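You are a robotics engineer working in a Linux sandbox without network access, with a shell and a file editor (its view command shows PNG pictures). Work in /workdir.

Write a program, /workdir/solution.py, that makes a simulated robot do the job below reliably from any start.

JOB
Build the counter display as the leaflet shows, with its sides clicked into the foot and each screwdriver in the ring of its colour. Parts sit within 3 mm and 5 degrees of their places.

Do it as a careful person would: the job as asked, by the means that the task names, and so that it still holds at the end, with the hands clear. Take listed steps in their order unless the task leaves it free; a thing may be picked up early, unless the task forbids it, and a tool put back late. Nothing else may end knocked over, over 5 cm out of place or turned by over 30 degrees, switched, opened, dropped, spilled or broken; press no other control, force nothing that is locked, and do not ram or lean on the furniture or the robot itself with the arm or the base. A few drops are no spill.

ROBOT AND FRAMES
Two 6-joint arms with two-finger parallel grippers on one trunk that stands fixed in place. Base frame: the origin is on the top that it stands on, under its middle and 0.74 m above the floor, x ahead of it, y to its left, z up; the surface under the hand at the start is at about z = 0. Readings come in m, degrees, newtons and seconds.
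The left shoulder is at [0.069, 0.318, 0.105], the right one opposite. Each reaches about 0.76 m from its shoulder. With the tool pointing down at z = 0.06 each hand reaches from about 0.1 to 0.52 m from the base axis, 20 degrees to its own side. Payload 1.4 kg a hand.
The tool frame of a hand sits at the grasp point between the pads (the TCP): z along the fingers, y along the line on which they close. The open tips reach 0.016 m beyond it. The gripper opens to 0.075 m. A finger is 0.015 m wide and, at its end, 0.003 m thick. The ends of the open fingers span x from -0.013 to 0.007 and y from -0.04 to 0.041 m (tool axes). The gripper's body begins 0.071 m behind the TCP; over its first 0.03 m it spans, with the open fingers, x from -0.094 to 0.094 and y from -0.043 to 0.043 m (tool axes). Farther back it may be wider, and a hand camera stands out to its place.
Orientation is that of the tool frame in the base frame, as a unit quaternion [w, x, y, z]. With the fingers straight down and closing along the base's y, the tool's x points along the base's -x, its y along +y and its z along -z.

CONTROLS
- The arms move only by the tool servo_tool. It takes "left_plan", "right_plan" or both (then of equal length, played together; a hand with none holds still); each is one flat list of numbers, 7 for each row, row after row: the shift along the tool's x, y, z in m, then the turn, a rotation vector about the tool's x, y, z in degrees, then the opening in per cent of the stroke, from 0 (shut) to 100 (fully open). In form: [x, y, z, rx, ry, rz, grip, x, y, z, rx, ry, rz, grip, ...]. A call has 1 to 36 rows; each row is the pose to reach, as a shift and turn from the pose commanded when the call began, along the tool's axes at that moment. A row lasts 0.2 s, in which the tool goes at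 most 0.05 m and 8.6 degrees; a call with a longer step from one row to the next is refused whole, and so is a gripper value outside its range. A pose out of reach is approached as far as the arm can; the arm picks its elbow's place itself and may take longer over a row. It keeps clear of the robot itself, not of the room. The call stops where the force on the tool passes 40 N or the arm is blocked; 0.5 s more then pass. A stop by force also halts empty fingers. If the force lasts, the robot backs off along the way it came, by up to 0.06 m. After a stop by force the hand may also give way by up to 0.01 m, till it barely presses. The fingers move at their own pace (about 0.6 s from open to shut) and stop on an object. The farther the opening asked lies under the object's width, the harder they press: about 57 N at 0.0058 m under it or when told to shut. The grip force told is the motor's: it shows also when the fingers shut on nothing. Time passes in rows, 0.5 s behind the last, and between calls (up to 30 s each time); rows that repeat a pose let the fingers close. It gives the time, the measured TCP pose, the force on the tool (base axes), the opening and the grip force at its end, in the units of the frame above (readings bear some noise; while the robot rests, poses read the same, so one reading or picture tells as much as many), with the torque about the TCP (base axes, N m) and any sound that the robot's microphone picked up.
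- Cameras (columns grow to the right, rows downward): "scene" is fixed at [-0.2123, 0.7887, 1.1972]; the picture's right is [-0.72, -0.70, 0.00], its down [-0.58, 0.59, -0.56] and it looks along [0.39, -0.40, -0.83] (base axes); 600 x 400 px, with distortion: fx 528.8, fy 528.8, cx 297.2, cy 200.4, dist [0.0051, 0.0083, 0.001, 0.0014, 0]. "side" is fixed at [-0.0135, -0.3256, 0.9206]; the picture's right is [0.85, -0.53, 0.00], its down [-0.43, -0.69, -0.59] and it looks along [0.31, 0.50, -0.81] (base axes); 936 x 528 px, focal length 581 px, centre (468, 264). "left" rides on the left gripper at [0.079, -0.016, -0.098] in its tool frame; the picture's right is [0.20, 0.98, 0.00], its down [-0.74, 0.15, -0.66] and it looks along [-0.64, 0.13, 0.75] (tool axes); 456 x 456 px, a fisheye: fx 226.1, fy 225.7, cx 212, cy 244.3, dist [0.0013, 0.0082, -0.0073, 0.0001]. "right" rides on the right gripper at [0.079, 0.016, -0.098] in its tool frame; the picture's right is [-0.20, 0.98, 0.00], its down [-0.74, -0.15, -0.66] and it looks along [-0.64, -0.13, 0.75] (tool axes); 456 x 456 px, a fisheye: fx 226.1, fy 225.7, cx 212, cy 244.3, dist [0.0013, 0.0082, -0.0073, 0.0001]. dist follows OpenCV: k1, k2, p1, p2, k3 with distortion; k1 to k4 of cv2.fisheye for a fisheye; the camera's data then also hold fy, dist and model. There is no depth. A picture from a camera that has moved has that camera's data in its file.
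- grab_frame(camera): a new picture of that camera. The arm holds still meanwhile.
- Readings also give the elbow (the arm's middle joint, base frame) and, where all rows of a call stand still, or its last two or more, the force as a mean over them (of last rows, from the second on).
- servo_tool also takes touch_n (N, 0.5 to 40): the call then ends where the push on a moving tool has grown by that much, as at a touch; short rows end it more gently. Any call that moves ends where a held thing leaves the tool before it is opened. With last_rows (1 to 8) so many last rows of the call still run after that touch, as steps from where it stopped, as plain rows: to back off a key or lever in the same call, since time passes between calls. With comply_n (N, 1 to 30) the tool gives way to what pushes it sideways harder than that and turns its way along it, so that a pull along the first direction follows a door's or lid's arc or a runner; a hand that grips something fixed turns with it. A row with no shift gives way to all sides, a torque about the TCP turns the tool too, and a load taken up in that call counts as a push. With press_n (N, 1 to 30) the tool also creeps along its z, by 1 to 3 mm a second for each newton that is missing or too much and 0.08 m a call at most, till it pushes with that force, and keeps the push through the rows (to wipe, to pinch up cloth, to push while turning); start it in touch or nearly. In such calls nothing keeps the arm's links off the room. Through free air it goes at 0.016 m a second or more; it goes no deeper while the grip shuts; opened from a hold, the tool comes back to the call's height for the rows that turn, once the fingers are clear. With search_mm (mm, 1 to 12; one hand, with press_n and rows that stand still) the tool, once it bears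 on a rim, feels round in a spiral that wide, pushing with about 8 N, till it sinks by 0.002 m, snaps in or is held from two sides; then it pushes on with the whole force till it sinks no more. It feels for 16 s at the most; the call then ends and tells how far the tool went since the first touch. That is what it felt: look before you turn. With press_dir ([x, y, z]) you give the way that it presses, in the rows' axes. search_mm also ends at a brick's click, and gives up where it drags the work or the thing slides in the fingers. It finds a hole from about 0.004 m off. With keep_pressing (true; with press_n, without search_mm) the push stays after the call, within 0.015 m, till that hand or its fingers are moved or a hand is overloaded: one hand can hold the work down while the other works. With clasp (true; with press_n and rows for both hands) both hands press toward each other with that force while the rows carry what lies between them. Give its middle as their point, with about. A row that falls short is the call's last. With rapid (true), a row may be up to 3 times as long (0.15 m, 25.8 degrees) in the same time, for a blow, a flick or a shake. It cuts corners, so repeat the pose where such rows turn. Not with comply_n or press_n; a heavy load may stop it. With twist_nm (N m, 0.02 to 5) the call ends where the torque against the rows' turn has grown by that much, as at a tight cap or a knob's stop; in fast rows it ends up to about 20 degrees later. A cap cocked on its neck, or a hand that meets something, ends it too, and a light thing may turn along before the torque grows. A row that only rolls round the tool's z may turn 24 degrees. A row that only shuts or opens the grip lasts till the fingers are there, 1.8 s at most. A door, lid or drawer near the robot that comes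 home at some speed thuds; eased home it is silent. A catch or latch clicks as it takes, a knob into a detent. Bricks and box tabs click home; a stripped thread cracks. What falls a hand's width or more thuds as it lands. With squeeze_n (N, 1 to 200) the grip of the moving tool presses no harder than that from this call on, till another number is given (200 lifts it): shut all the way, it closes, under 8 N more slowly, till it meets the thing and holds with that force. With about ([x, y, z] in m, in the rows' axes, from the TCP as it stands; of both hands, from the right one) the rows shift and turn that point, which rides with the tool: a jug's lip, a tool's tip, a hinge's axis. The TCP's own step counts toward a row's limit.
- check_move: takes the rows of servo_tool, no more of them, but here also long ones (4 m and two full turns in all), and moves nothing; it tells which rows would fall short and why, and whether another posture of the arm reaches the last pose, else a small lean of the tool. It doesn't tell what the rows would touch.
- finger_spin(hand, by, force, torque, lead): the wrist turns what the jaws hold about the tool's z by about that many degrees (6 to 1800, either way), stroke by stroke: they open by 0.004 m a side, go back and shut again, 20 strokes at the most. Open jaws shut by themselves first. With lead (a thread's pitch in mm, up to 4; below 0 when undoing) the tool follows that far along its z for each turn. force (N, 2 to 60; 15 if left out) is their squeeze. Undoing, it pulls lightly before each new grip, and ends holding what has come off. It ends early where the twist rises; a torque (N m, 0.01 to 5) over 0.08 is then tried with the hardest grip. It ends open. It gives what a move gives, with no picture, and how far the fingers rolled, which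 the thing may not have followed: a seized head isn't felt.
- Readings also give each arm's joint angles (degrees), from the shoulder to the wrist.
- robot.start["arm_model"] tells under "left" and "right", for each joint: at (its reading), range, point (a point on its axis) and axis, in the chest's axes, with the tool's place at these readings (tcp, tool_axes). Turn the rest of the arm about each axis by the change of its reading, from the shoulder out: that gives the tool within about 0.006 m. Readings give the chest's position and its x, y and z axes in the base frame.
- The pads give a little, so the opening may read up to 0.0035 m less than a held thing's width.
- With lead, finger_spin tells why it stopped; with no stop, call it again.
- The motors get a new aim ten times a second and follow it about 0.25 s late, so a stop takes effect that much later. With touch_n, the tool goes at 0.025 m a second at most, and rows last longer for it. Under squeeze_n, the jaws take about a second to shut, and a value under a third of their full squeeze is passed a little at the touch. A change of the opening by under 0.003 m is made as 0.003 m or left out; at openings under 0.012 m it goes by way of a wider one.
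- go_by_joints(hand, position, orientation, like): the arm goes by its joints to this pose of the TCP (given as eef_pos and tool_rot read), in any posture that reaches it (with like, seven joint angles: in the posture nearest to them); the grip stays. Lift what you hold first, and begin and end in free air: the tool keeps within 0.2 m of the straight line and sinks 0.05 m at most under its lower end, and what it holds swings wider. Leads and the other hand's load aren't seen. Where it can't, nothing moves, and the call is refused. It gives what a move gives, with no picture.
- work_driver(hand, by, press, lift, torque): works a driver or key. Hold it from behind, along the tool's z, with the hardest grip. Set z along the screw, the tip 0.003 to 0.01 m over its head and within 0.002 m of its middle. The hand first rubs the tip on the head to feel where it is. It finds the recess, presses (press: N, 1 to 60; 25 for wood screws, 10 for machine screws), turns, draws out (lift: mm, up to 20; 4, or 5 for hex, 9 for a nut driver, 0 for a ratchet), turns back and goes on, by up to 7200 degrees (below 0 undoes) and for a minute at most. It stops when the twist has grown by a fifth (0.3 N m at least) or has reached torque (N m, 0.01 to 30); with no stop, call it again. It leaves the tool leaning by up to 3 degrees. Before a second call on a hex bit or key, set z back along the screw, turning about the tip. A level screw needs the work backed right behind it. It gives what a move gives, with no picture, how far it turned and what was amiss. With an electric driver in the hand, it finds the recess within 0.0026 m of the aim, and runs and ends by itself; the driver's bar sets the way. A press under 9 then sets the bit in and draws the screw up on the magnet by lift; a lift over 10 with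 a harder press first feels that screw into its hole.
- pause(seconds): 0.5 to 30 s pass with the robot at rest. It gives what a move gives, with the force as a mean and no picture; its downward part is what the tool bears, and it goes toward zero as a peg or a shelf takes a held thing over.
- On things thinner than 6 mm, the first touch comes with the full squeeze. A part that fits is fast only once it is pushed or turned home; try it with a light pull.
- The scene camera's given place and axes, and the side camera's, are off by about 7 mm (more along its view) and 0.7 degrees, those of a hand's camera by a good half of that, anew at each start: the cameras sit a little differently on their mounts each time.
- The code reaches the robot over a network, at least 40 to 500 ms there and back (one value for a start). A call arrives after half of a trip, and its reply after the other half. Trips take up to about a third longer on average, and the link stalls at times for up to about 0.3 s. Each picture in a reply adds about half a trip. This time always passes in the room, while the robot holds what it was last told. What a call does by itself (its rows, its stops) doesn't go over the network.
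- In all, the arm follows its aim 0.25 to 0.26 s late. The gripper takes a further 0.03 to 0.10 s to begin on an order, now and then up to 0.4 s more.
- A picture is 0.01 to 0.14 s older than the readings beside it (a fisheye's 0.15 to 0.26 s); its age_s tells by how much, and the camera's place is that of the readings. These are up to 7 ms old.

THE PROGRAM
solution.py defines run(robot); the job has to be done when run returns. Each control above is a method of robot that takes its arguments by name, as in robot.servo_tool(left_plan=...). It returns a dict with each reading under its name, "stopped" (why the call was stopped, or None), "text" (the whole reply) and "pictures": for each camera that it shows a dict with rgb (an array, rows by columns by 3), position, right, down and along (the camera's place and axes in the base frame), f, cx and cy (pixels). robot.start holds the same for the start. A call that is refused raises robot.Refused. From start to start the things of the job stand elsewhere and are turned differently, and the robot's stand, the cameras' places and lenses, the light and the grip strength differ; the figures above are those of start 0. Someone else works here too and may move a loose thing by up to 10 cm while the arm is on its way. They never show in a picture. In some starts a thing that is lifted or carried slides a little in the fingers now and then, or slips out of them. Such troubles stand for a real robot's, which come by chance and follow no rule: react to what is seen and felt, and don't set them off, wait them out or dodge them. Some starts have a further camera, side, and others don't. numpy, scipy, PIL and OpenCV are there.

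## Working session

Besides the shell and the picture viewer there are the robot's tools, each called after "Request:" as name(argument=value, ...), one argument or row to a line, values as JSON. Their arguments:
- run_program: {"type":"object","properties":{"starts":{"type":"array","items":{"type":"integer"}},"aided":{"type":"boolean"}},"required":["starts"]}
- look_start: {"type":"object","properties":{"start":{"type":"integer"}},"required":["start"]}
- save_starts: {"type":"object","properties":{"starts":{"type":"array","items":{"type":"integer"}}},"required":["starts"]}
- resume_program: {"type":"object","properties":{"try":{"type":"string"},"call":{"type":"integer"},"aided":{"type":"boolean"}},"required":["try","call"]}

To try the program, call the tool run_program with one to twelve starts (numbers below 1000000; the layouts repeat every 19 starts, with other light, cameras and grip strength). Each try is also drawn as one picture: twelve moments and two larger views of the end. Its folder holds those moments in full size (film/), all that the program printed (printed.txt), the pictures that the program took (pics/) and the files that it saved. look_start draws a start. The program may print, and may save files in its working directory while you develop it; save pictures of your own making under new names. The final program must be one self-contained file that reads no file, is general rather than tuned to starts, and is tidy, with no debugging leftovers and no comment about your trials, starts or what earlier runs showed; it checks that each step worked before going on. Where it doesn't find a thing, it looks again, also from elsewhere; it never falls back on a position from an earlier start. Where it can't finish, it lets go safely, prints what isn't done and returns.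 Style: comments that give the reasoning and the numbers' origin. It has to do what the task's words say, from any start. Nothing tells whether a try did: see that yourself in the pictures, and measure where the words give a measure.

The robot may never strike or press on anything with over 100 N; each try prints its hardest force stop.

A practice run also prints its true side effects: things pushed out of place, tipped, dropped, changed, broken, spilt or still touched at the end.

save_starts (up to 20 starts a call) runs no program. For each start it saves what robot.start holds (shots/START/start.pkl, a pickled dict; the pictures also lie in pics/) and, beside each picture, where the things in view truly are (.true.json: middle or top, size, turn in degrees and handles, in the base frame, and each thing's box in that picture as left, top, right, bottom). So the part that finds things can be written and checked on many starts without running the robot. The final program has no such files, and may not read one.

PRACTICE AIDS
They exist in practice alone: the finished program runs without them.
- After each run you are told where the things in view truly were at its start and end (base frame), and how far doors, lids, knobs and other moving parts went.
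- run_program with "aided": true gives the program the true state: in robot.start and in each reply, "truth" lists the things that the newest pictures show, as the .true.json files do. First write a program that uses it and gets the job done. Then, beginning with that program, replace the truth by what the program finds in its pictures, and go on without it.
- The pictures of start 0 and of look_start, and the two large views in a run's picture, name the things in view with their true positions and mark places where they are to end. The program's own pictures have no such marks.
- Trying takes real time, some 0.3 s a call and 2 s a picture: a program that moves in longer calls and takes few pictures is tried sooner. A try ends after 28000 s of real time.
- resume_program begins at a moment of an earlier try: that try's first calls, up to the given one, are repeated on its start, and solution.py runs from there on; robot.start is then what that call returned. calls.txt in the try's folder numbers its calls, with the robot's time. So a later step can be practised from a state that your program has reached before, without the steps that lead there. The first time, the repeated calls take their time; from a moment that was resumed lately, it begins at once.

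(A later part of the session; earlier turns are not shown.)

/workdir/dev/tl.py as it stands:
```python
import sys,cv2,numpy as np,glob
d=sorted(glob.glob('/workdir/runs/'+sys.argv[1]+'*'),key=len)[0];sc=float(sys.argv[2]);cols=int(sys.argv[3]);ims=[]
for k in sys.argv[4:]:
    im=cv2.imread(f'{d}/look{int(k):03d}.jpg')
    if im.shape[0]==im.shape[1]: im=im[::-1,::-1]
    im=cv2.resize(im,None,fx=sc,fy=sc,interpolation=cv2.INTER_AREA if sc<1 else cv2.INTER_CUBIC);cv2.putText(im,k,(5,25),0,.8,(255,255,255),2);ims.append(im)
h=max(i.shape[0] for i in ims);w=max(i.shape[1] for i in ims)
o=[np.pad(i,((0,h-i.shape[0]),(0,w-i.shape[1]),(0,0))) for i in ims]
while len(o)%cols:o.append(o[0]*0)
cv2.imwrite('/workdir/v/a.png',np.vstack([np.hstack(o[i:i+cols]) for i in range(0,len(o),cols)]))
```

```bash
cd /workdir; cat src/g_handling.py
```

```text
# ---------------------------------------------------------------------------------------------
# Taking and placing parts
# ---------------------------------------------------------------------------------------------

SLIDE = spread((1.5, 0.2, 1.5), (0.4, 1.5, 0.4))   # in the tool's axes: a held thing slides along the pads
EMPTY = 0.002   # shut fingers read less than this; on the thinnest part they read 0.004 m


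class Handler(Worker):
    def park(self, arm):
        if np.abs(arm.read_joints - PARK[arm.name]).max() > 5:
            self.travel(arm, PARK[arm.name])

    def other(self, arm):
        return next(each for each in self.arms.values() if each is not arm)

    def go(self, arm, tool):
        self.travel(arm, self.posture(arm, tool))

    def watch(self, arm, *wanted):
        """Looks, and follows what has been moved on the table: the wanted things, or what they stand
        on, and whatever else is not where it was."""
        picture, sights = self.look(arm.name)
        roots = [thing.root() for thing in wanted]
        roots += [thing.root() for thing, sight in sights.items()
                  if sight.share > 0.4 and borne_out(sights.values(), thing.root()) < 0.55]
        moved = [root for root in dict.fromkeys(roots) if root.shape and root.name != "leaflet"
                 and self.world.find_near(picture, root, sights.values())]
        return self.look(arm.name, picture) if moved else (picture, sights)

    def examine(self, arm, thing, sigma, about=np.eye(4), doubt=0.7):
        """Looks at a thing that may be off by `sigma` and gives the sights. Where its support is
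        under `doubt`, other poses are tried."""
        picture, sights = self.watch(arm)
        if thing in sights and sights[thing].support < doubt:
            self.world.refit(picture, thing, sigma, about)
            sights = self.look(arm.name, picture)[1]
        return sights.values()

    def inspect(self, arm, helper=None):
        """Looks at a held thing, which may have slid in the pads, and at what lies round it. The
        hand's own camera sees the pads edge-on, so a helping hand's has the last word. Gives the
        sights of each picture."""
        thing = self.held(arm)
        if arm.width < EMPTY:
            raise Trouble(f"the {thing.name} is not in the hand")
        sights = []
        for each, doubt in ((arm, 0.45), (helper, 0.7))[:2 if helper else 1]:
            thing.loosen(SLIDE, inverse(thing.pose))
            sights.append(self.examine(each, thing, 3 * SLIDE, inverse(thing.pose), doubt))
        return sights

    def search(self, thing):
        """Looks for a missing thing with the fixed cameras and from above, first from the postures
        nearest to where it was."""
        last, mark = thing.lost[:3, 3], 0
        views = [(self.arms[hand], np.array(joints, float)) for sweeps in SWEEPS for hand in HANDS for joints in sweeps[hand]]

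        def off_centre(view):
            eye = view[0].links(view[1])[-1] @ view[0].camera.pose
            local = carry(inverse(eye), last)
            return np.linalg.norm(local) * (2 - unit(local)[2]) ** 3

        for name in self.world.cameras:
            if name not in HANDS and thing.name not in DRIVERS:
                mark = self.world.find(self.look(name)[0], thing, *TABLE, mark)
        for arm, joints in sorted(views, key=off_centre):
            if not self.held(arm) and self.space(arm, others=False).clearance(joints[None])[0] > TRAVEL_GAP:
                self.park(self.other(arm))
                self.travel(arm, joints)
                found = self.world.find(self.watch(arm)[0], thing, *TABLE, mark)
                if found > SURE or found == mark > 0:
                    return
                mark = found
        if thing.lost is not None:
            raise Trouble(f"the {thing.name} is nowhere to be seen")

    def reach(self, arm, thing, hold, holds):
        """Brings the open fingers round a thing, with a look at each stage. Gives up, with False,
        if the thing turns out to lie elsewhere."""
        planned = thing.place()

        def tool(back):
            return thing.place() @ hold @ shift(z=-back)

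        self.grip(arm, holds.opening)
        far = holds.back + 0.05
        backs = [far, holds.back] if self.space(arm).rate(tool(far)[None], need=0.01)[0] > 0 else [holds.back] * 2
        self.go(arm, tool(backs[0]))
        thing.loosen(spread(1, 0.5))
        for back in backs[1:] + [0]:
            sights = self.watch(arm, thing)[1]
            if thing not in sights or sights[thing].support < 0.45:
                if thing.parent is not self.other(arm):
                    thing.root().lose()
                raise Trouble(f"the {thing.name} is not where it was")
            moved, turned = gap(planned, thing.place())
            if moved > 0.015 or turned > 10:
                return False
            self.move(arm, tool(back), pace=0.008)
        self.look(arm.name)
        self.move(arm, tool(0), 0.0012)
        return True

    def clamp(self, arm, thing, hold):
        """Shuts the fingers. They centre the thing and turn it flat to their pads."""
        slip = to_step(inverse(arm.place()) @ thing.place() @ hold) * [1, 0, 1, 0, 1, 0]
        self.grip(arm, 0)
        if arm.width < EMPTY:
            raise Trouble(f"the fingers missed the {thing.name}")
        thing.reset(arm, from_step(slip) @ inverse(hold), np.zeros(6))
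        thing.loosen(spread((0.5, 0.4, 0.5), (0.7, 0.5, 0.7)), inverse(thing.pose))

    def take(self, thing, planner):
        arm, hold = planner.pick()
        self.park(self.other(arm))
        if self.reach(arm, thing, hold, planner.holds):
            self.clamp(arm, thing, hold)
            self.move(arm, up(planner.holds.lift) @ arm.place(), 0.006, pace=0.006)
            self.inspect(arm)

    def hand_over(self, thing, planner):
        giver, taker = thing.parent, self.other(thing.parent)
        joints, hold = planner.meeting(giver, taker)
        self.park(taker)
        self.travel(giver, joints)
        self.inspect(giver)
        if self.reach(taker, thing, hold, planner.holds):
            self.clamp(taker, thing, hold)
            self.grip(giver, planner.holds.opening)
            self.move(giver, giver.place() @ shift(z=-planner.holds.back - 0.02), 0.01)
            self.inspect(taker)
            self.park(giver)
        else:
            self.move(taker, taker.place() @ shift(z=-0.03), 0.01)

    def lay_down(self, thing, spot, holds):
        """Puts a held thing on the table or on the rest."""
        arm = thing.parent

        def tool(height):
            return up(height) @ spot @ inverse(thing.pose)

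        self.go(arm, tool(holds.lift))
        self.inspect(arm)
        self.move(arm, tool(0.006), pace=0.006)
        self.bear(arm, tool(-0.001), pace=0.002)
        self.grip(arm, holds.opening)
        stance, sigma = thing.shape.stances[0]
        thing.loosen(spread(1.5, 3))
        thing.settle(up(spot[2, 3] - stance[2, 3]) @ stance, sigma)
        self.move(arm, arm.place() @ shift(z=-holds.back), 0.005, pace=0.008)
        self.watch(arm, thing)

    def put_down(self):
        """Empties the hands: a panel goes back into the rest, anything else onto a free spot."""
        for thing in filter(None, map(self.held, self.arms.values())):
            holds = holds_for(thing)
            self.lay_down(thing, Planner(self.world, thing, thing.place()[None], 0).spot(), holds)

    def obtain(self, thing, goals, rise, ignore=()):
        """Gets a thing into a hand that can bring it to one of its goals, which a function gives, as
        they may move. Tells which."""
        for _ in range(8):
            for root in (self.things["foot"], thing.root()):
                if root.lost is not None:
                    self.search(root)
            planner = Planner(self.world, thing, goals(), rise, ignore)
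            if thing.parent not in self.arms.values():
                self.take(thing, planner)
                continue
            ratings = planner.places(thing.parent, inverse(thing.pose)[None])[0]
            if ratings.max() > 0.05:
                return ratings.argmax()
            if thing.name in IN_REST:
                self.hand_over(thing, planner)
            else:
                self.lay_down(thing, planner.spot(), planner.holds)
        raise Trouble(f"found no hold that brings the {thing.name} to its place")

    def recover(self):
        """After a trouble: notes what has left the hands, and draws them away from what they may touch."""
        for arm in self.arms.values():
            thing = self.held(arm)
            if thing and arm.width < EMPTY:
                thing.lose(fallen=True)
            if not self.held(arm) and self.grips[arm.name] == 0:
                self.grip(arm, arm.width + 0.012)
            rise, back = grid([0, 0.025, 0.05], [0] if self.held(arm) else [0, 0.04])
            ways = up(rise) @ arm.place() @ shift(z=-back)
            joints, room = arm.solve(ways)
            gaps = np.minimum(self.space(arm).clearance(joints), 0.015) - 0.01 * (rise + back)
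            self.move(arm, ways[np.argmax(gaps + np.minimum(room, 0))], 0.012, pace=0.006)
```

```bash
cd /workdir; cat src/h_job.py; cat dev/debug.py dev/x0.py dev/build.sh
```

```text
# ---------------------------------------------------------------------------------------------
# The job
# ---------------------------------------------------------------------------------------------

WEIGHT = 1.2   # N, about each part's; so much is handed to its seat before the fingers open


class Seat:
    """Where a part goes. `goals` are its equally good final poses in the base part's axes, `points`
    those of its points that enter the openings, `entry` the height over the goal at which they meet
    the rims, `play` the clearance there in x and y (m), and `loose` how far off it may come to rest
    once it is in. It is let go `drop` over the goal, leaning by `lean`."""

    def __init__(self, part, base, goals, points, entry, play, loose, drop=0.0, lean=0, ignore=()):
        self.part, self.base, self.goals = part, base, np.reshape(goals, (-1, 4, 4))
        self.points, self.entry, self.play, self.loose = np.array(points, float), entry, np.array(play), loose
        self.drop, self.lean, self.ignore, self.goal = drop, turn(1, lean), ignore, self.goals[0]
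        self.rise = entry + 0.015 - drop   # from so far over its release the part comes straight down

    def releases(self):
        return self.base.place() @ up(self.drop) @ self.goals @ self.lean

    def offsets(self):
        """How far the entering points are off their final places, in the base part's axes."""
        return carry(inverse(self.base.place()) @ self.part.place(), self.points) - carry(self.goal, self.points)

    def tool(self, height, spot=(0, 0)):
        """The hand's pose that holds the part this high over its goal."""
        return self.base.place() @ shift(*spot, height) @ self.goal @ self.lean @ inverse(self.part.pose)


def seats(things):
    """The leaflet's steps 2 to 7, in its order."""
    foot, ends = things["foot"], [(0, -SIDE_Y * MM, 0), (0, SIDE_Y * MM, 0)]
    out = [Seat(things[name], foot, shift(0, y * MM, FOOT_TOP * MM), [(0, 0, -TAB_DEPTH * MM)], TAB_DEPTH * MM,
                (0.0025, 0.0005), spread(1, 1)) for name, y in (("first side", SIDE_Y), ("second side", -SIDE_Y))]
    # For the rear finger to clear the upper rail, the lower one leans forward. At 5 degrees its
    # slots take 6 mm of the tenons; it slides down the rest by itself.
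    out += [Seat(things[name], foot, shift(x * MM, 0, (FOOT_TOP + z) * MM), ends, TENON_HEIGHT * MM,
                 (0.0015, 0.0005), spread((0.4, 0.4, 4), (1.5, 1, 0.1)), *way)
            for (name, (x, z)), way in zip(STEPS.items(), [(), (0.009, -5, [things["three-hole rail"]])])]
    out.append(Seat(things["sign"], foot, shift(FORK_X * MM, 0, (FOOT_TOP + FORK_BOTTOM) * MM) @ turn(2, np.array([0, 180])),
                    ends, (POST_TOP - FORK_BOTTOM) * MM, (0.0015, 0.01), spread((0.3, 4, 0.3), (0.1, 1, 0.1))))
    for name, colour in DRIVERS.items():
        rail, shaft = next(rail for rail in RINGS if colour in RINGS[rail]), things[name].shape.shaft
        goals = shift(0, RINGS[rail][colour] * MM, RAIL_TOP * MM) @ turn(2, np.arange(0, 360, 10))
        out.append(Seat(things[name], things[rail], goals, [(0, 0, -shaft)], shaft, (0.002, 0.002), spread(1, (2, 2, 8))))
    return out


class Builder(Handler):
    friction = 4.0   # N, a first guess for sliding the foot

    def face_front(self):
        """Finds the foot's front: pale lettering runs 60 mm either way from the middle of that face."""
        foot = self.things["foot"]
        y, z = grid(np.arange(-115, 116, 5.0), [10, 13, 16])
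        face, middle, ends = np.c_[np.full(len(y), -66.0), y, z] * MM, np.abs(y) < 55, np.abs(y) > 75
        views = [(*plan_view(self.world, arm, carry(pose, face[::8]), -pose[:3, 0]), arm, flip)
                 for arm in self.arms.values() for flip in (0, 180) for pose in [foot.place() @ turn(2, flip)]]
        for score, joints, arm, flip in sorted(views, key=lambda view: -view[0]):
            if score <= 0:
                break
            self.park(self.other(arm))
            self.travel(arm, joints)
            picture = self.watch(arm, foot)[0]
            eye, points = arm.camera.place(), carry(foot.place() @ turn(2, flip), face)
            pixels = picture.pixels(carry(inverse(eye), points))
            seen = picture.within(pixels) & ~hidden(eye[:3, 3], points, join(self.world.boxes(), self.world.arm_boxes()))
            green = sample(picture.rgb, pixels[None])[0, :, 1]   # purple has little of it
            if min((seen & middle).sum(), (seen & ends).sum()) > 12:
                paler = green[seen & middle].mean() / np.median(green[seen & ends])
                foot.turn_over(turn(2, flip if paler > 1.3 else flip + 180))
                return
        raise Trouble("the foot's front can't be seen")

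    def slide(self, way):
        """Pinches the foot and slides it along a way, as far as one hold serves and the foot follows."""
        foot, holds, arms = self.things["foot"], foot_holds(), list(self.arms.values())
        tools = (way @ holds.poses[:, None]).reshape(-1, 4, 4)
        ratings = np.array([Space(self.world, arm, holds.opening, ignore=[foot], others=False).rate(
            tools, tools @ shift(z=-holds.back)).reshape(-1, len(way)) for arm in arms])
        counts = np.logical_and.accumulate(ratings > GOOD, -1).sum(-1)
        k, j = np.unravel_index((counts - 20 * holds.costs + ratings.mean(-1) - 99 * (counts < 3)).argmax(), counts.shape)
        arm, hold = arms[k], holds.poses[j]
        if counts[k, j] < 3:
            raise Trouble("no hand can slide the foot")
        self.park(self.other(arm))
        if not self.reach(arm, foot, hold, holds):
            return
        self.grip(arm, 0)
        for poses in np.array_split(way[1:counts[k, j]], counts[k, j] // 3):
            if abs(arm.width - holds.width) > 0.005:
                break
            foot.attach(arm)
            try:
                for pose in poses:
                    self.drag(arm, pose, hold)
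                self.bear(arm, arm.place())
            finally:
                arm.loosen(2 * SLOP)   # what is left of the pull bends the arm
                foot.loosen(spread(2, 3), hold)
                foot.settle(*foot.shape.stances[0])
            self.examine(arm, foot, spread((4, 4, 0), (0, 0, 5)), hold)
            moved, turned = gap(foot.place(), poses[-1])
            if moved > 0.025 or turned > 15:
                break
        self.grip(arm, holds.opening)
        self.move(arm, arm.place() @ shift(z=-holds.back - 0.03), 0.005, pace=0.008)
        self.watch(arm, foot)

    def drag(self, arm, pose, hold):
        """One step of a slide. Friction would bend the arm by 30 mm, so it is added to the aim: it
        acts against the step as if at 75 mm, the mean radius of the foot's underside. How strong it
        is, is learnt from how far the foot falls short."""
        def way_left():
            level = arm.place() @ inverse(hold)
            x, y = carry(inverse(pose), level[:3, 3])[:2]
            return -np.array([x, y, 0.075 * np.radians(heading((inverse(pose) @ level)[:3, 0]))])

        for _ in range(3):
            x, y, spin = direction = unit(way_left())
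            self.exert(arm, pose @ hold, self.friction * np.array([x, y, 0, 0, 0, 0.075 * spin]) @ adjoint(inverse(pose)), 0.006)
            self.friction = np.clip(self.friction + 120 * way_left() @ direction, 1, 14)
            if np.linalg.norm(way_left()) < 0.006:
                break

    def outlook(self, remaining):
        """How well the arms reach the hardest of these seats, as the foot now lies."""
        before, ratings = self.world.save(), []
        for seat in remaining:
            ratings.append(Planner(self.world, seat.part, seat.releases(), seat.rise, seat.ignore).wanted.max())
            seat.part.reset(seat.base, seat.goal, seat.loose)
        self.world.restore(before)
        return min(ratings)

    def set_foot(self):
        """Step 1. The arms can only build with the front roughly toward them and at a fair
        distance, so a foot that lies otherwise is slid there."""
        foot = self.things["foot"]
        for attempt in range(10):
            if foot.lost is not None:
                self.search(foot)
            if abs(heading(foot.place()[:3, 0])) < 25 and self.outlook(seats(self.things)) > 0.3:
                return
            self.put_down()
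            way, asides = turning_way(self.world)
            if asides:
                thing, spots = asides.popitem()
                holds = holds_for(thing)
                self.lay_down(thing, spots[self.obtain(thing, lambda: spots, holds.lift)], holds)
            else:
                self.slide(way)
        raise Trouble("the foot would not slide to where the arms can build")

    def post(self, seat):
        """Sends the free hand to where its camera shows the held part and its openings, across the pads."""
        arm, helper = seat.part.parent, self.other(seat.part.parent)
        rims = carry(seat.base.place() @ up(seat.entry + MM) @ seat.goal, seat.points)
        points = np.vstack([carry(seat.part.place(), seat.part.shape.skin(0.1)), np.tile(rims, (6, 1))])
        across = arm.place()[:3, 1]
        facing = unit(across * np.sign(across @ (helper.base[:3, 3] - rims[0])) + [0, 0, 0.5])
        later = [arm.solve(seat.tool(seat.drop) @ shift(z=-back))[0] for back in (0, 0.06)]
        score, joints = plan_view(self.world, helper, points, facing, [None, *later])
        if score > 0:
            self.travel(helper, joints)

    def sight_in(self, seat):
        """Measures the held part against its base with both hands' cameras."""
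        arm, root, planned = seat.part.parent, seat.base.root(), seat.base.place()
        root.loosen(spread((0.5, 0.5, 0), (0, 0, 0.2)))
        if max(borne_out(sights, root) for sights in self.inspect(arm, self.other(arm))) < 0.5:
            root.lose()
            raise Trouble(f"the {root.name} is not where it was")
        moved, turned = gap(planned, seat.base.place())
        if moved > 0.012 or turned > 5:
            raise Trouble(f"the {root.name} has been moved")

    def engage(self, seat, depth=0.007):
        """Gets the part into its openings. The arm rests less exactly than their play, so it pecks:
        each miss rules out the place where it came down. Gives the place that let it in."""
        arm, above = seat.part.parent, seat.entry + 0.005
        spots = np.stack(grid(*[np.linspace(-0.004, 0.004, 33)] * 2), -1)
        odds = 1 / (1 + (spots ** 2).sum(1) / 0.0012 ** 2) ** 2
        hits = 1 / (1 + (((spots[:, None] - spots) / (seat.play + 0.0003)) ** 4).sum(-1))
        for _ in range(14):
            spot = spots[(hits @ odds).argmax()]
            self.move(arm, seat.tool(above, spot), 0.002, pace=0.006)
            self.sight_in(seat)
            self.move(arm, seat.tool(above, spot), 0.001)
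            where = seat.offsets().mean(0)[:2]
            self.bear(arm, seat.tool(seat.entry - depth, spot), pace=0.002)
            if seat.offsets()[:, 2].mean() < seat.entry - 0.2 * depth:
                arm.loosen(SLOP)   # a rim may bend the arm, which the readings don't tell
                self.sight_in(seat)
                if seat.offsets()[:, 2].max() < seat.entry - 0.4 * depth:
                    return seat.offsets().mean(0)[:2] * (seat.play < 0.005)
            odds *= 1 - 0.7 * hits[np.linalg.norm(spots - where, axis=1).argmin()]
            self.bear(arm, seat.tool(above, spot))
        raise Trouble(f"the {seat.part.name} does not go in")

    def sink(self, seat, spot):
        """Lowers a part that is in its openings, in stages, so that a jam is felt before it builds up force."""
        arm = seat.part.parent
        for height in [*np.arange(seat.entry - 0.018, 0.008, -0.028), seat.drop]:
            self.bear(arm, seat.tool(height, spot), WEIGHT * (height == 0), pace=0.005)
            if seat.offsets()[:, 2].min() > height + 0.008:
                self.bear(arm, seat.tool(seat.entry + 0.008, spot))
                raise Trouble(f"the {seat.part.name} jams")

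    def click(self, seat, spot):
        """Pushes a side home, harder and harder till its catch is heard."""
        arm = seat.part.parent
        for force in range(5, 35, 5):
            self.bear(arm, seat.tool(0, spot), force)
            if "snap" in self.sounds or "click" in self.sounds:
                self.bear(arm, seat.tool(0, spot))
                return
        self.bear(arm, seat.tool(seat.entry + 0.008, spot))
        raise Trouble(f"the {seat.part.name} did not click")

    def centre(self, seat, spot):
        """The sign has no stop along its forks, so it is set down anew till it is seen in the middle."""
        arm = seat.part.parent
        for _ in range(6):
            self.sight_in(seat)
            if abs(seat.offsets()[:, 1].mean()) < 0.0008:
                return
            self.move(arm, seat.tool(0.008, spot), 0.001, pace=0.005)
            self.bear(arm, seat.tool(0, spot), WEIGHT)

    def press(self, seat, arm, hold):
        """Pushes a rail that hangs on its tenons down, with the shut fingers about as they held it."""
        def tool(height):
            return seat.base.place() @ seat.goal @ shift(-0.004, 0, height + RAIL_TOP * MM) @ seat.lean @ tips

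        tips = up(TIP_REACH * hold[2, 2] * -1 - hold[2, 3]) @ hold
        self.move(arm, tool(0.025))
        self.grip(arm, 0)
        self.bear(arm, tool(0), 8)
        self.bear(arm, tool(0.025))
        self.grip(arm, 0.04)

    def confirm(self, seat, arm):
        """Looks at a part that this hand has let go; the other hand has the better view."""
        part = seat.part
        part.reset(seat.base, seat.goal, seat.loose)
        if not any(borne_out(self.examine(each, part, spread((3, 3, 7), 3)), part) > 0.45 for each in (self.other(arm), arm)):
            part.lose(fallen=True)
            raise Trouble(f"the {part.name} is not in its place")

    def hover(self, seat, height):
        """Brings the part over its place. A long move ends up to 20 mm off, so it ends higher if it can."""
        arm, heights = seat.part.parent, height + np.array([0.025, 0.012, 0])
        joints, room = arm.solve(seat.tool(heights))
        free = (room > 3) & (self.space(arm).clearance(joints) > 0.008)
        self.go(arm, seat.tool(heights[np.r_[free[:-1], True].argmax()]))
        self.move(arm, seat.tool(height), 0.005)

    def install(self, seat):
        part, holds = seat.part, holds_for(seat.part)
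        seat.goal = seat.goals[self.obtain(part, seat.releases, seat.rise, seat.ignore)]
        arm, self.sounds = part.parent, ""
        self.park(self.other(arm))
        self.hover(seat, seat.entry + 0.018)
        self.post(seat)
        self.sight_in(seat)
        spot = self.engage(seat)
        self.sink(seat, spot)
        if part.name == "sign":
            self.centre(seat, spot)
        if "side" in part.name:
            self.click(seat, spot)
        hold = inverse(part.pose)
        self.grip(arm, arm.width + (0.005 if seat.drop else 0.014))
        part.reset(seat.base, seat.goal, seat.loose)
        self.move(arm, arm.place() @ shift(z=-holds.back), 0.005, pace=0.008)
        self.confirm(seat, arm)
        if part.name in RINGS and seat.offsets()[:, 2].max() > 0.002:
            self.press(seat, arm, hold)
            self.confirm(seat, arm)
        # A clicked side or a hanging driver can't be partly in place.
        if part.name in (*RINGS, "sign") and np.abs(seat.offsets()).max() > 0.0022:
            raise Trouble(f"the {part.name} sits {np.abs(seat.offsets()).max() / MM:.1f} mm off its place")
        if part.name not in DRIVERS:   # its fit holds it more exactly than a picture tells
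            along = seat.offsets()[:, 1].mean() * (part.name == "sign")
            part.reset(seat.base, shift(y=along) @ seat.goal, spread(0.2, 0.1))

    def insist(self, step, *arguments):
        """Does a step, and begins it anew from wherever things are if something goes wrong."""
        for attempt in range(6):
            try:
                if attempt:
                    self.recover()
                return step(*arguments)
            except Trouble as trouble:
                if attempt == 5:
                    raise
                print(f"Trying again, as {trouble}.")

    def build(self):
        self.insist(self.survey)
        self.insist(self.face_front)
        self.insist(self.set_foot)
        for seat in seats(self.things):
            self.insist(self.install, seat)
        for arm in self.arms.values():
            self.park(arm)


def run(robot):
    try:
        Builder(robot).build()
    except Trouble as trouble:
        print(f"Stopped, as {trouble}.")


# ---- development only ----
import pickle, time, sys
np.set_printoptions(precision=2, suppress=True, linewidth=200)
import builtins
def print(*a, **k):
    t = ' '.join(map(str, a))
    with open('log.txt', 'a') as f: f.write(t + '\n')
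    if not t.startswith((' ', 'checkpoint', 'INSTALL')): builtins.print(f'[{COUNT[0]}]', t[:170])
def mmdeg(T): return to_step(T) * [1e3, 1e3, 1e3, 57.3, 57.3, 57.3]
def draw(picture, sights, scale=2, gamma=.8):
    im = (255 * (picture.data['rgb'] / 255.) ** gamma).astype('uint8')[..., ::-1]
    im = cv2.resize(im, None, fx=scale, fy=scale, interpolation=cv2.INTER_CUBIC)
    eye = picture.camera.place()
    for s in sights:
        px, _ = s.project(eye)
        ok = (np.abs(((s.found - px) * s.normals).sum(1)) < 1.2) & (s.clear > .2)
        for p, o in zip(px, ok):
            q = ((p + .5) * scale - 1).round().astype(int)
            if 0 <= q[0] < im.shape[1] - 1 and 0 <= q[1] < im.shape[0] - 1: im[q[1]:q[1] + 2, q[0]:q[0] + 2] = (0, 255, 0) if o else (0, 0, 255)
    return im
def short(n): return n.replace('-hole rail', '').replace(' driver', '').replace(' side', '')
_look, _snap, _play = Worker.look, Worker.snap, Worker.play
COUNT = [0, 0]
def snap(self, name):
    COUNT[1] += 1
    return _snap(self, name)
def look(self, name, picture=None):
    picture = picture or self.snap(name)
    before = picture.camera.place(); saved = self.world.save()
    out = _look(self, name, picture)
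    COUNT[0] += 1
    print(f'  look {COUNT[0]} {name} c{COUNT[1]} t{LAST[0]["time"]:.0f}', mmdeg(inverse(before) @ picture.camera.place()).round(1),
          ' '.join(f'{short(t.name)}:{s.support:.2f}/{s.worth.sum():.0f}' for t, s in out[1].items()), flush=True)
    if SAVE:
        cv2.imwrite(f'look{COUNT[0]:03d}.jpg', draw(picture, out[1].values()), [cv2.IMWRITE_JPEG_QUALITY, 88])
        plain = ([{k: (('node', self.world.nodes.index(v)) if isinstance(v, Node) else v) for k, v in d.items() if k not in ('world', 'shape')} for d in saved[0]], saved[1].astype('float32'))
        pickle.dump((name, picture.data, plain), open(f'look{COUNT[0]:03d}.pkl', 'wb'))
    return out
LAST = [{'time': 0}]
class Spy:
    def __init__(s, robot): s.robot, s.start, s.Refused = robot, robot.start, robot.Refused
    def grab_frame(s, **k): return s.robot.grab_frame(**k)
    def servo_tool(s, **k):
        COUNT[1] += 1
        r = LAST[0] = s.robot.servo_tool(**k); h = list(k)[0][:-5]
        if r['stopped'] or r.get('heard'): print('   call', COUNT[1], r['stopped'], r.get('heard'), 'F', r[h + '_force'], 'w', r[h + '_width'])
        return r
_init = Worker.__init__
def init(self, robot):
    if hasattr(robot, 'Refused'): pickle.dump(dict(robot.start), open('start.pkl', 'wb'))
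    _init(self, Spy(robot) if hasattr(robot, 'Refused') else robot)
Worker.__init__ = init
def force(arm): return np.array(LAST[0][arm.name + '_force'])
_find = World.find
def find(self, picture, thing, low, high, mark=0):
    out = _find(self, picture, thing, low, high, mark)
    if out > mark: print('     found', short(thing.name), round(out, 2), (thing.place()[:3, 3] * 1e3).round())
    return out
World.find = find
Worker.look, Worker.snap = look, snap
SAVE = True
def show(self):
    for t in self.things.values():
        if t.pose is None: print('  ', t.name, 'MISSING'); continue
        p = t.place(); J = adjoint(inverse(p)) @ t.slope(); sd = np.sqrt(np.diag(J @ self.world.cover @ J.T)) * [1e3, 1e3, 1e3, 57, 57, 57]
        print('  ', short(t.name), (p[:3, 3] * 1e3).round(0), round(float(heading(-p[:3, 2] if t.name in DRIVERS else p[:3, 0]))), sd.round(1))
    for a in self.arms.values(): print('  ', a.name, np.degrees(a.errors[:12]), a.errors[12:] * [1e3, 1e3, 1e3, 57, 57, 57])
def checkpoint(self, name):
    saved = self.world.save()
    plain = ([{k: (('node', self.world.nodes.index(v)) if isinstance(v, Node) else v) for k, v in d.items() if k not in ('world', 'shape')} for d in saved[0]], saved[1])
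    pickle.dump((plain, self.grips, self.world.breadth), open(name + '.ck', 'wb')); print('checkpoint', name, 'call', COUNT[1], 'time', LAST[0]['time'])
def revive(world, plain):
    world.restore(([{k: (world.nodes[v[1]] if isinstance(v, tuple) and v[0] == 'node' else v) for k, v in d.items()} for d in plain[0]], plain[1].astype(float)))
def resume(cls, robot, run, name):
    import glob
    d = sorted(glob.glob(f'/workdir/runs/{run}*'), key=len)[0]
    class R: pass
    r = R(); r.start = pickle.load(open(f'{d}/start.pkl', 'rb'))
    self = cls(r); self.robot = Spy(robot); pickle.dump(r.start, open('start.pkl', 'wb'))
    plain, self.grips, self.world.breadth = pickle.load(open(f'{d}/{name}.ck', 'rb')); revive(self.world, plain)
    return self
def wrapm(cls, name, before=None, after=None):
    old = getattr(cls, name)
    def new(self, *a, **k):
        if before: before(self, *a)
        out = old(self, *a, **k)
        if after: after(self, out, *a)
        return out
    setattr(cls, name, new)
def holdtext(h): return f'at {(h[:3,3]*1e3).round(0)} z {h[:3,2]} x {h[:3,0]}'
wrapm(Planner, 'pick', None, lambda s, o: print(' PICK', s.thing.name, o[0].name, holdtext(o[1])))
wrapm(Planner, 'meeting', None, lambda s, o, *a: print(' MEET', o[0].round(), holdtext(o[1])))
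wrapm(Handler, 'lay_down', lambda s, t, sp, h: print(' LAY', t.name, sp[:3, 3]))
wrapm(Handler, 'search', lambda s, t: print(' SEARCH', t.name))
def _cl(s, o, arm, t, hold): s.hold0 = hold; print('   clamp w', arm.width, mmdeg(t.pose @ hold).round(1))
wrapm(Handler, 'clamp', None, _cl)
wrapm(Handler, 'inspect', None, lambda s, o, arm, *a: print('     in hand w', arm.width, mmdeg(s.held(arm).pose @ getattr(s, 'hold0', inverse(s.held(arm).pose))).round(1)))
wrapm(World, 'refit', None, lambda s, o, p, t, *a: print('     refit', t.name, round(o, 2)))
SEAT = [None]
def seattext(): return str((SEAT[0].offsets() * 1e3).ravel().round(1)) + ' rot ' + str(mmdeg(inverse(SEAT[0].goal) @ inverse(SEAT[0].base.place()) @ SEAT[0].part.place())[3:].round(1))
def _in(s, seat): SEAT[0] = seat; print('INSTALL', seat.part.name, 't', LAST[0]['time'], 'call', COUNT[1])
def _done(s, o, seat): print(' DONE', seat.part.name, seattext()); checkpoint(s, short(seat.part.name))
wrapm(Builder, 'install', _in, _done)
wrapm(Worker, 'bear', None, lambda s, o, arm, tool, *f: SEAT[0] and print('     bear', f, seattext(), 'F', force(arm)))
wrapm(Builder, 'face_front', None, lambda s, o: (show(s), checkpoint(s, 'front')))
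wrapm(Builder, 'post', None, lambda s, o, seat: checkpoint(s, short(seat.part.name) + '_above'))
wrapm(Builder, 'sight_in', None, lambda s, o, seat: print('     seen', seattext()))
wrapm(Builder, 'confirm', None, lambda s, o, seat, *a: print('     confirm', seattext()))
wrapm(Builder, 'press', lambda s, *a: print(' PRESS'))
wrapm(World, 'find_near', None, lambda s, o, p, t, *a: o and t.name == 'foot' and print(' FOOT MOVED'))
wrapm(Builder, 'slide', lambda s, way: print(' SLIDE', [(*(p[:2,3]*1e3).round().tolist(), round(heading(p[:3,0]))) for p in way[[0,3,-4,-1]]]), lambda s, o, way: print(' SLID', s.things['foot'].place()[:2,3]*1e3, heading(s.things['foot'].place()[:3,0])))
wrapm(Handler, 'examine', None, lambda s, o, arm, t, *a: t.name == 'foot' and print('     foot', t.place()[:2,3]*1e3, heading(t.place()[:3,0]).round(1), 'w', arm.width, 'hand', mmdeg(inverse(t.place() @ a[1]) @ arm.place()).round(1), 'F', force(arm)))
wrapm(Builder, 'drag', None, lambda s, o, arm, pose, hold: print('     drag', mmdeg(inverse(pose) @ arm.place() @ inverse(hold)).round(1), round(s.friction, 1), force(arm)))
wrapm(Builder, 'outlook', None, lambda s, o, *a: print(' OUTLOOK', round(o, 2)))
wrapm(Builder, 'set_foot', None, lambda s, o: checkpoint(s, 'foot'))

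#!/bin/bash
# usage: build.sh [main.py]  -> solution.py with debug hooks; no argument: final
cd /workdir
python3 - "$@" <<'P'
import glob,sys
s='\n\n'.join(open(f).read() for f in sorted(glob.glob('src/*.py')))
if len(sys.argv)>1: s+=open('dev/debug.py').read()+'\n'+open(sys.argv[1]).read()
exec(compile(s,'solution.py','exec'),{});open('solution.py','w').write(s)
P
```

```bash
cd /workdir
awk '/INSTALL green/{f=1} f' runs/024_start2/log.txt | cut -c1-150 | head -90
```

```text
INSTALL green driver t 1315.1 call 606
 PICK green driver left at [ 6.  0. 34.] z [-0.98  0.   -0.17] x [ 0.17 -0.   -0.98]
  look 193 left c612 t1339 [-0.1  0.9 -0.3 -0.1 -0.1  0. ] foot:0.64/41 first:0.89/9 green:0.78/65
  look 194 left c614 t1341 [-0.1  0.2  0.1  0.  -0.   0. ] foot:0.69/36 green:0.75/65
  look 195 left c616 t1344 [ 0.2 -0.2  0.7  0.  -0.1  0.1] foot:0.82/11 green:0.60/66
   clamp w 0.0278 [ 0.1 -0.  -1.2  0.  -0.1 -0. ]
  look 196 left c622 t1352 [-0.6  0.4  0.4 -0.1 -0.  -0.2] foot:0.76/33 green:0.65/60
     in hand w 0.0278 [ 1.5 -0.  -1.8  0.1 -1.7 -0.5]
 LAY green driver [0.11 0.11 0.01]
  look 197 left c627 t1380 [-0.1  0.9  1.  -0.   0.2  0.2] rest:0.97/54 green:0.73/60
     in hand w 0.0278 [ 1.6 -0.  -1.6  0.1 -3.1 -0.1]
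     bear () [-193.2 -283.7  -29.6] rot [-102.7  -41.3 -101. ] F [-0.9  0.6  6.7]
  look 198 left c632 t1388 [-0.1  0.3 -0.1  0.2  0.1  0.1] rest:0.98/57 green:0.80/65
 PICK green driver left at [ 7.  0. 34.] z [-0.89  0.   -0.45] x [-0.45  0.    0.89]
  look 199 left c636 t1402 [ 1.8 -0.5 -1.1 -0.2 -0.5 -0.3] foot:1.00/10 rest:0.90/55 second:0.89/18 two:0.85/26 green:0.57/30
  look 200 left c638 t1406 [-0.7 -1.3 -0.3 -0.1  0.1 -0.1] foot:0.68/9 rest:0.93/52 green:0.47/27
  look 201 left c640 t1409 [ 0.1 -0.8 -0.3  0.   0.  -0.1] green:0.29/26 rest:0.72/47
   clamp w 0.0275 [-0.1  0.  -0.8  0.  -0.1  0. ]
  look 202 left c644 t1414 [-0.9  0.4  1.4 -0.  -0.2  0. ] green:0.25/16 rest:0.88/47
     refit green driver 0.29
  look 203 left c644 t1414 [ 0.   0.   0.   0.  -0.1  0. ] green:0.25/16 rest:0.85/47
     in hand w 0.0275 [-0.1  0.  -0.8  0.  -0.1  0. ]
checkpoint green_above call 653 time 1470.3
  look 204 left c654 t1470 [-0.9  2.   0.3  0.5  0.2 -0.2] foot:0.18/24 orange:0.19/12 green:0.27/15 yellow:0.45/67 rest:0.81/45 leaflet:0.54/25 sign:
     refit green driver 0.5
  look 205 left c654 t1470 [ 0.1  0.2 -0.   0.  -0.   0. ] foot:0.18/24 yellow:0.45/67 orange:0.19/12 green:0.24/15 rest:0.82/45 leaflet:0.54/25 sign:
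  look 206 right c655 t1470 [-1.1  0.3  0.4 -0.2  0.   0.2] foot:0.43/26 leaflet:0.76/15 sign:0.75/37 first:0.52/62 second:0.83/98 three:0.70/83 two:0
     in hand w 0.0275 [ 0.4 -0.1 -1.3  0.5  0.2  0.3]
     seen [ 0.3 -0.6 58. ] rot [-0.2  1.   0.9]
  look 207 left c657 t1476 [ 0.3  0.5  0.3 -0.  -0.   0. ] foot:0.20/27 orange:0.34/13 green:0.35/15 rest:0.84/45 leaflet:0.58/22 sign:0.80/73 first:0
     refit green driver 0.54
  look 208 left c657 t1476 [ 0.2  0.2  0.   0.  -0.  -0. ] foot:0.20/27 orange:0.34/13 green:0.35/15 rest:0.83/45 leaflet:0.58/22 sign:0.78/73 first:0
  look 209 right c658 t1476 [ 0.  -0.2 -0.1 -0.  -0.  -0. ] first:0.39/62 foot:0.49/26 leaflet:0.72/16 sign:0.75/37 second:0.85/97 three:0.74/80 two:0
     refit green driver 0.7
  look 210 right c658 t1476 [ 0. -0. -0. -0. -0. -0.] first:0.37/62 foot:0.48/26 leaflet:0.72/16 sign:0.75/37 second:0.85/97 three:0.74/80 two:0.84/14
     in hand w 0.0275 [ 0.9 -0.9 -1.  -0.3 -0.5  1.5]
     seen [ 0.1  2.2 43.8] rot [-0.9 -0.8 -1.4]
     bear () [ 1.4  0.9 38.1] rot [-0.6  0.7  0.1] F [-0.2 -1.1  2.1]
  look 211 left c663 t1487 [ 0.5 -0.2  0.2  0.1  0.1  0.2] foot:0.18/26 orange:0.38/14 green:0.38/21 rest:0.86/46 leaflet:0.56/23 sign:0.79/59 first:0
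     refit green driver 0.41
  look 212 left c663 t1487 [ 0.1  0.   0.   0.  -0.  -0. ] foot:0.18/26 orange:0.38/14 green:0.34/21 rest:0.86/46 leaflet:0.56/23 sign:0.81/59 first:0
  look 213 right c664 t1487 [0.  0.1 0.  0.  0.  0. ] foot:0.49/26 leaflet:0.74/16 sign:0.76/37 first:0.48/61 second:0.84/97 three:0.73/79 two:0.83/14
     refit green driver 0.62
  look 214 right c664 t1487 [-0.  0. -0.  0.  0. -0.] foot:0.49/26 leaflet:0.74/16 sign:0.76/37 first:0.48/61 second:0.84/97 three:0.73/79 two:0.83/14
     in hand w 0.0275 [ 0.9 -1.  -1.2  0.9 -0.   1.5]
     seen [ 2.7  0.6 38.4] rot [-1.   1.4  0.9]
     bear () [-0.4 -0.1 44.5] rot [-0.   0.2  0.2] F [ 1.1 -0.9 -1.2]
  look 215 left c667 t1494 [-0.1  0.8  0.1  0.1  0.  -0.1] foot:0.14/27 orange:0.40/13 green:0.32/17 rest:0.85/45 leaflet:0.57/22 sign:0.84/79 first:0
     refit green driver 0.51
  look 216 left c667 t1494 [ 0.1  0.2 -0.   0.  -0.  -0. ] foot:0.14/27 orange:0.40/13 green:0.32/17 rest:0.85/45 leaflet:0.57/22 sign:0.84/79 first:0
  look 217 right c668 t1494 [-0. -0. -0.  0.  0. -0.] foot:0.44/26 first:0.40/60 leaflet:0.74/16 sign:0.77/37 second:0.85/97 three:0.75/81 two:0.83/14
     refit green driver 0.71
  look 218 right c668 t1494 [-0. -0. -0. -0.  0. -0.] foot:0.43/26 first:0.40/60 leaflet:0.74/16 sign:0.74/37 second:0.85/97 three:0.75/81 two:0.82/14
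     in hand w 0.0275 [ 1.  -0.5 -1.6  2.8  0.4  4. ]
     seen [ 0.7  3.  44.7] rot [-3.1  0.6  0.8]
     bear () [ 2.5 -0.1 38.6] rot [-0.3  0.6 -0. ] F [-0.5  0.3  2.5]
     bear () [ 2.2 -1.6 44.7] rot [-0.   0.6 -0. ] F [-0.3  0.3 -1.2]
  look 219 left c676 t1510 [0.5 0.6 0.3 0.1 0.1 0.1] foot:0.15/27 orange:0.38/11 green:0.30/16 rest:0.88/42 leaflet:0.53/21 sign:0.88/78 first:0.83/90
     refit green driver 0.45
  look 220 left c676 t1510 [ 0.1  0.1  0.   0.  -0.  -0. ] foot:0.15/27 orange:0.36/11 green:0.28/16 rest:0.89/41 leaflet:0.53/21 sign:0.88/78 first:0
  look 221 right c677 t1510 [ 0.1 -0.1 -0.1  0.  -0.   0. ] foot:0.52/26 leaflet:0.70/16 sign:0.80/35 first:0.48/61 second:0.83/95 three:0.73/81 two:0
     refit green driver 0.66
  look 222 right c677 t1510 [ 0.  0.  0.  0. -0.  0.] foot:0.53/26 leaflet:0.70/16 sign:0.80/35 first:0.46/61 second:0.83/95 three:0.74/81 two:0.84/14
     in hand w 0.0275 [ 0.9 -0.3 -1.9  3.   0.2  4.2]
     seen [ 0.5 -2.  44.2] rot [-0.3  0.3  0. ]
     bear () [ 1.6  0.9 38.7] rot [-0.2  0.8 -0.1] F [ 0.4 -0.4  3.3]
     bear () [ 0.6  0.2 45.8] rot [0.3 0.5 0. ] F [ 0.6 -0.8 -1.1]
  look 223 left c683 t1523 [-0.2  0.6 -0.   0.   0.  -0. ] foot:0.15/27 orange:0.40/11 green:0.26/16 second:0.45/52 rest:0.90/41 leaflet:0.58/21 sign:
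     refit green driver 0.47
  look 224 left c683 t1523 [ 0.1  0.1 -0.   0.  -0.  -0. ] foot:0.15/27 orange:0.40/11 green:0.26/16 rest:0.91/40 leaflet:0.58/21 sign:0.85/81 first:0
  look 225 right c684 t1523 [ 0.1  0.1 -0.   0.  -0.  -0. ] foot:0.61/26 leaflet:0.72/16 sign:0.77/34 first:0.53/61 second:0.85/93 three:0.71/83 two:0
     in hand w 0.0275 [ 1.1 -0.2 -1.6  3.2 -0.6  4.8]
     seen [ 0.3  1.2 46.3] rot [-0.6 -0.2 -0. ]
     bear () [ 0.3  0.5 38.5] rot [-0.   0.5  0. ] F [-0.7  1.6  3.4]
  look 226 left c687 t1530 [ 0.2  0.3  0.   0.1  0.1 -0.1] foot:0.15/29 green:0.26/16 rest:0.90/40 leaflet:0.56/21 sign:0.85/75 first:0.76/72 second:0
     refit green driver 0.47
  look 227 left c687 t1530 [ 0.1  0.1  0.   0.  -0.  -0. ] foot:0.15/29 green:0.26/16 rest:0.90/40 leaflet:0.58/21 sign:0.85/75 first:0.76/72 second:0
  look 228 right c688 t1530 [ 0. -0. -0.  0. -0. -0.] foot:0.53/26 leaflet:0.72/16 sign:0.77/34 first:0.55/61 second:0.85/93 three:0.74/79 two:0.83/14
     refit green driver 0.64
  look 229 right c688 t1530 [ 0. -0. -0. -0. -0. -0.] foot:0.53/26 leaflet:0.72/16 sign:0.77/34 first:0.55/61 second:0.85/93 three:0.74/79 two:0.83/14
     in hand w 0.0275 [ 1.6 -0.1 -1.5  4.2 -0.3  5.9]
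     seen [ 1.5  1.7 38.9] rot [-1.4  0.8  0.5]
     bear () [-1.2 -0.5 42.8] rot [ 0.1 -0.1  0.3] F [ 1.9 -1.  -1.1]
  look 230 left c692 t1539 [-0.   0.6  0.2  0.  -0.2 -0.2] foot:0.14/29 orange:0.37/10 green:0.29/16 rest:0.93/35 leaflet:0.55/20 sign:0.86/77 first:0
     refit green driver 0.46
  look 231 left c692 t1539 [ 0.1  0.1  0.   0.  -0.  -0. ] foot:0.14/29 orange:0.37/10 green:0.29/16 rest:0.95/35 leaflet:0.55/20 sign:0.86/77 first:0
  look 232 right c693 t1539 [ 0.   0.  -0.1 -0.  -0.  -0. ] foot:0.50/26 leaflet:0.72/16 sign:0.74/34 first:0.48/61 second:0.84/93 three:0.73/80 two:0
     in hand w 0.0275 [ 1.3  0.2 -1.6  4.1 -0.2  6. ]
     seen [-0.5 -1.  43.2] rot [ 0.2 -0.   0. ]
     bear () [ 2.3  0.9 38.2] rot [-0.6  0.5  0.1] F [ 2.4 -5.2 -0.3]
```

```bash
cd /workdir; python3 dev/tl.py 024_start2 0.8 2 199 201 208 210
```

```text
(no output)
```

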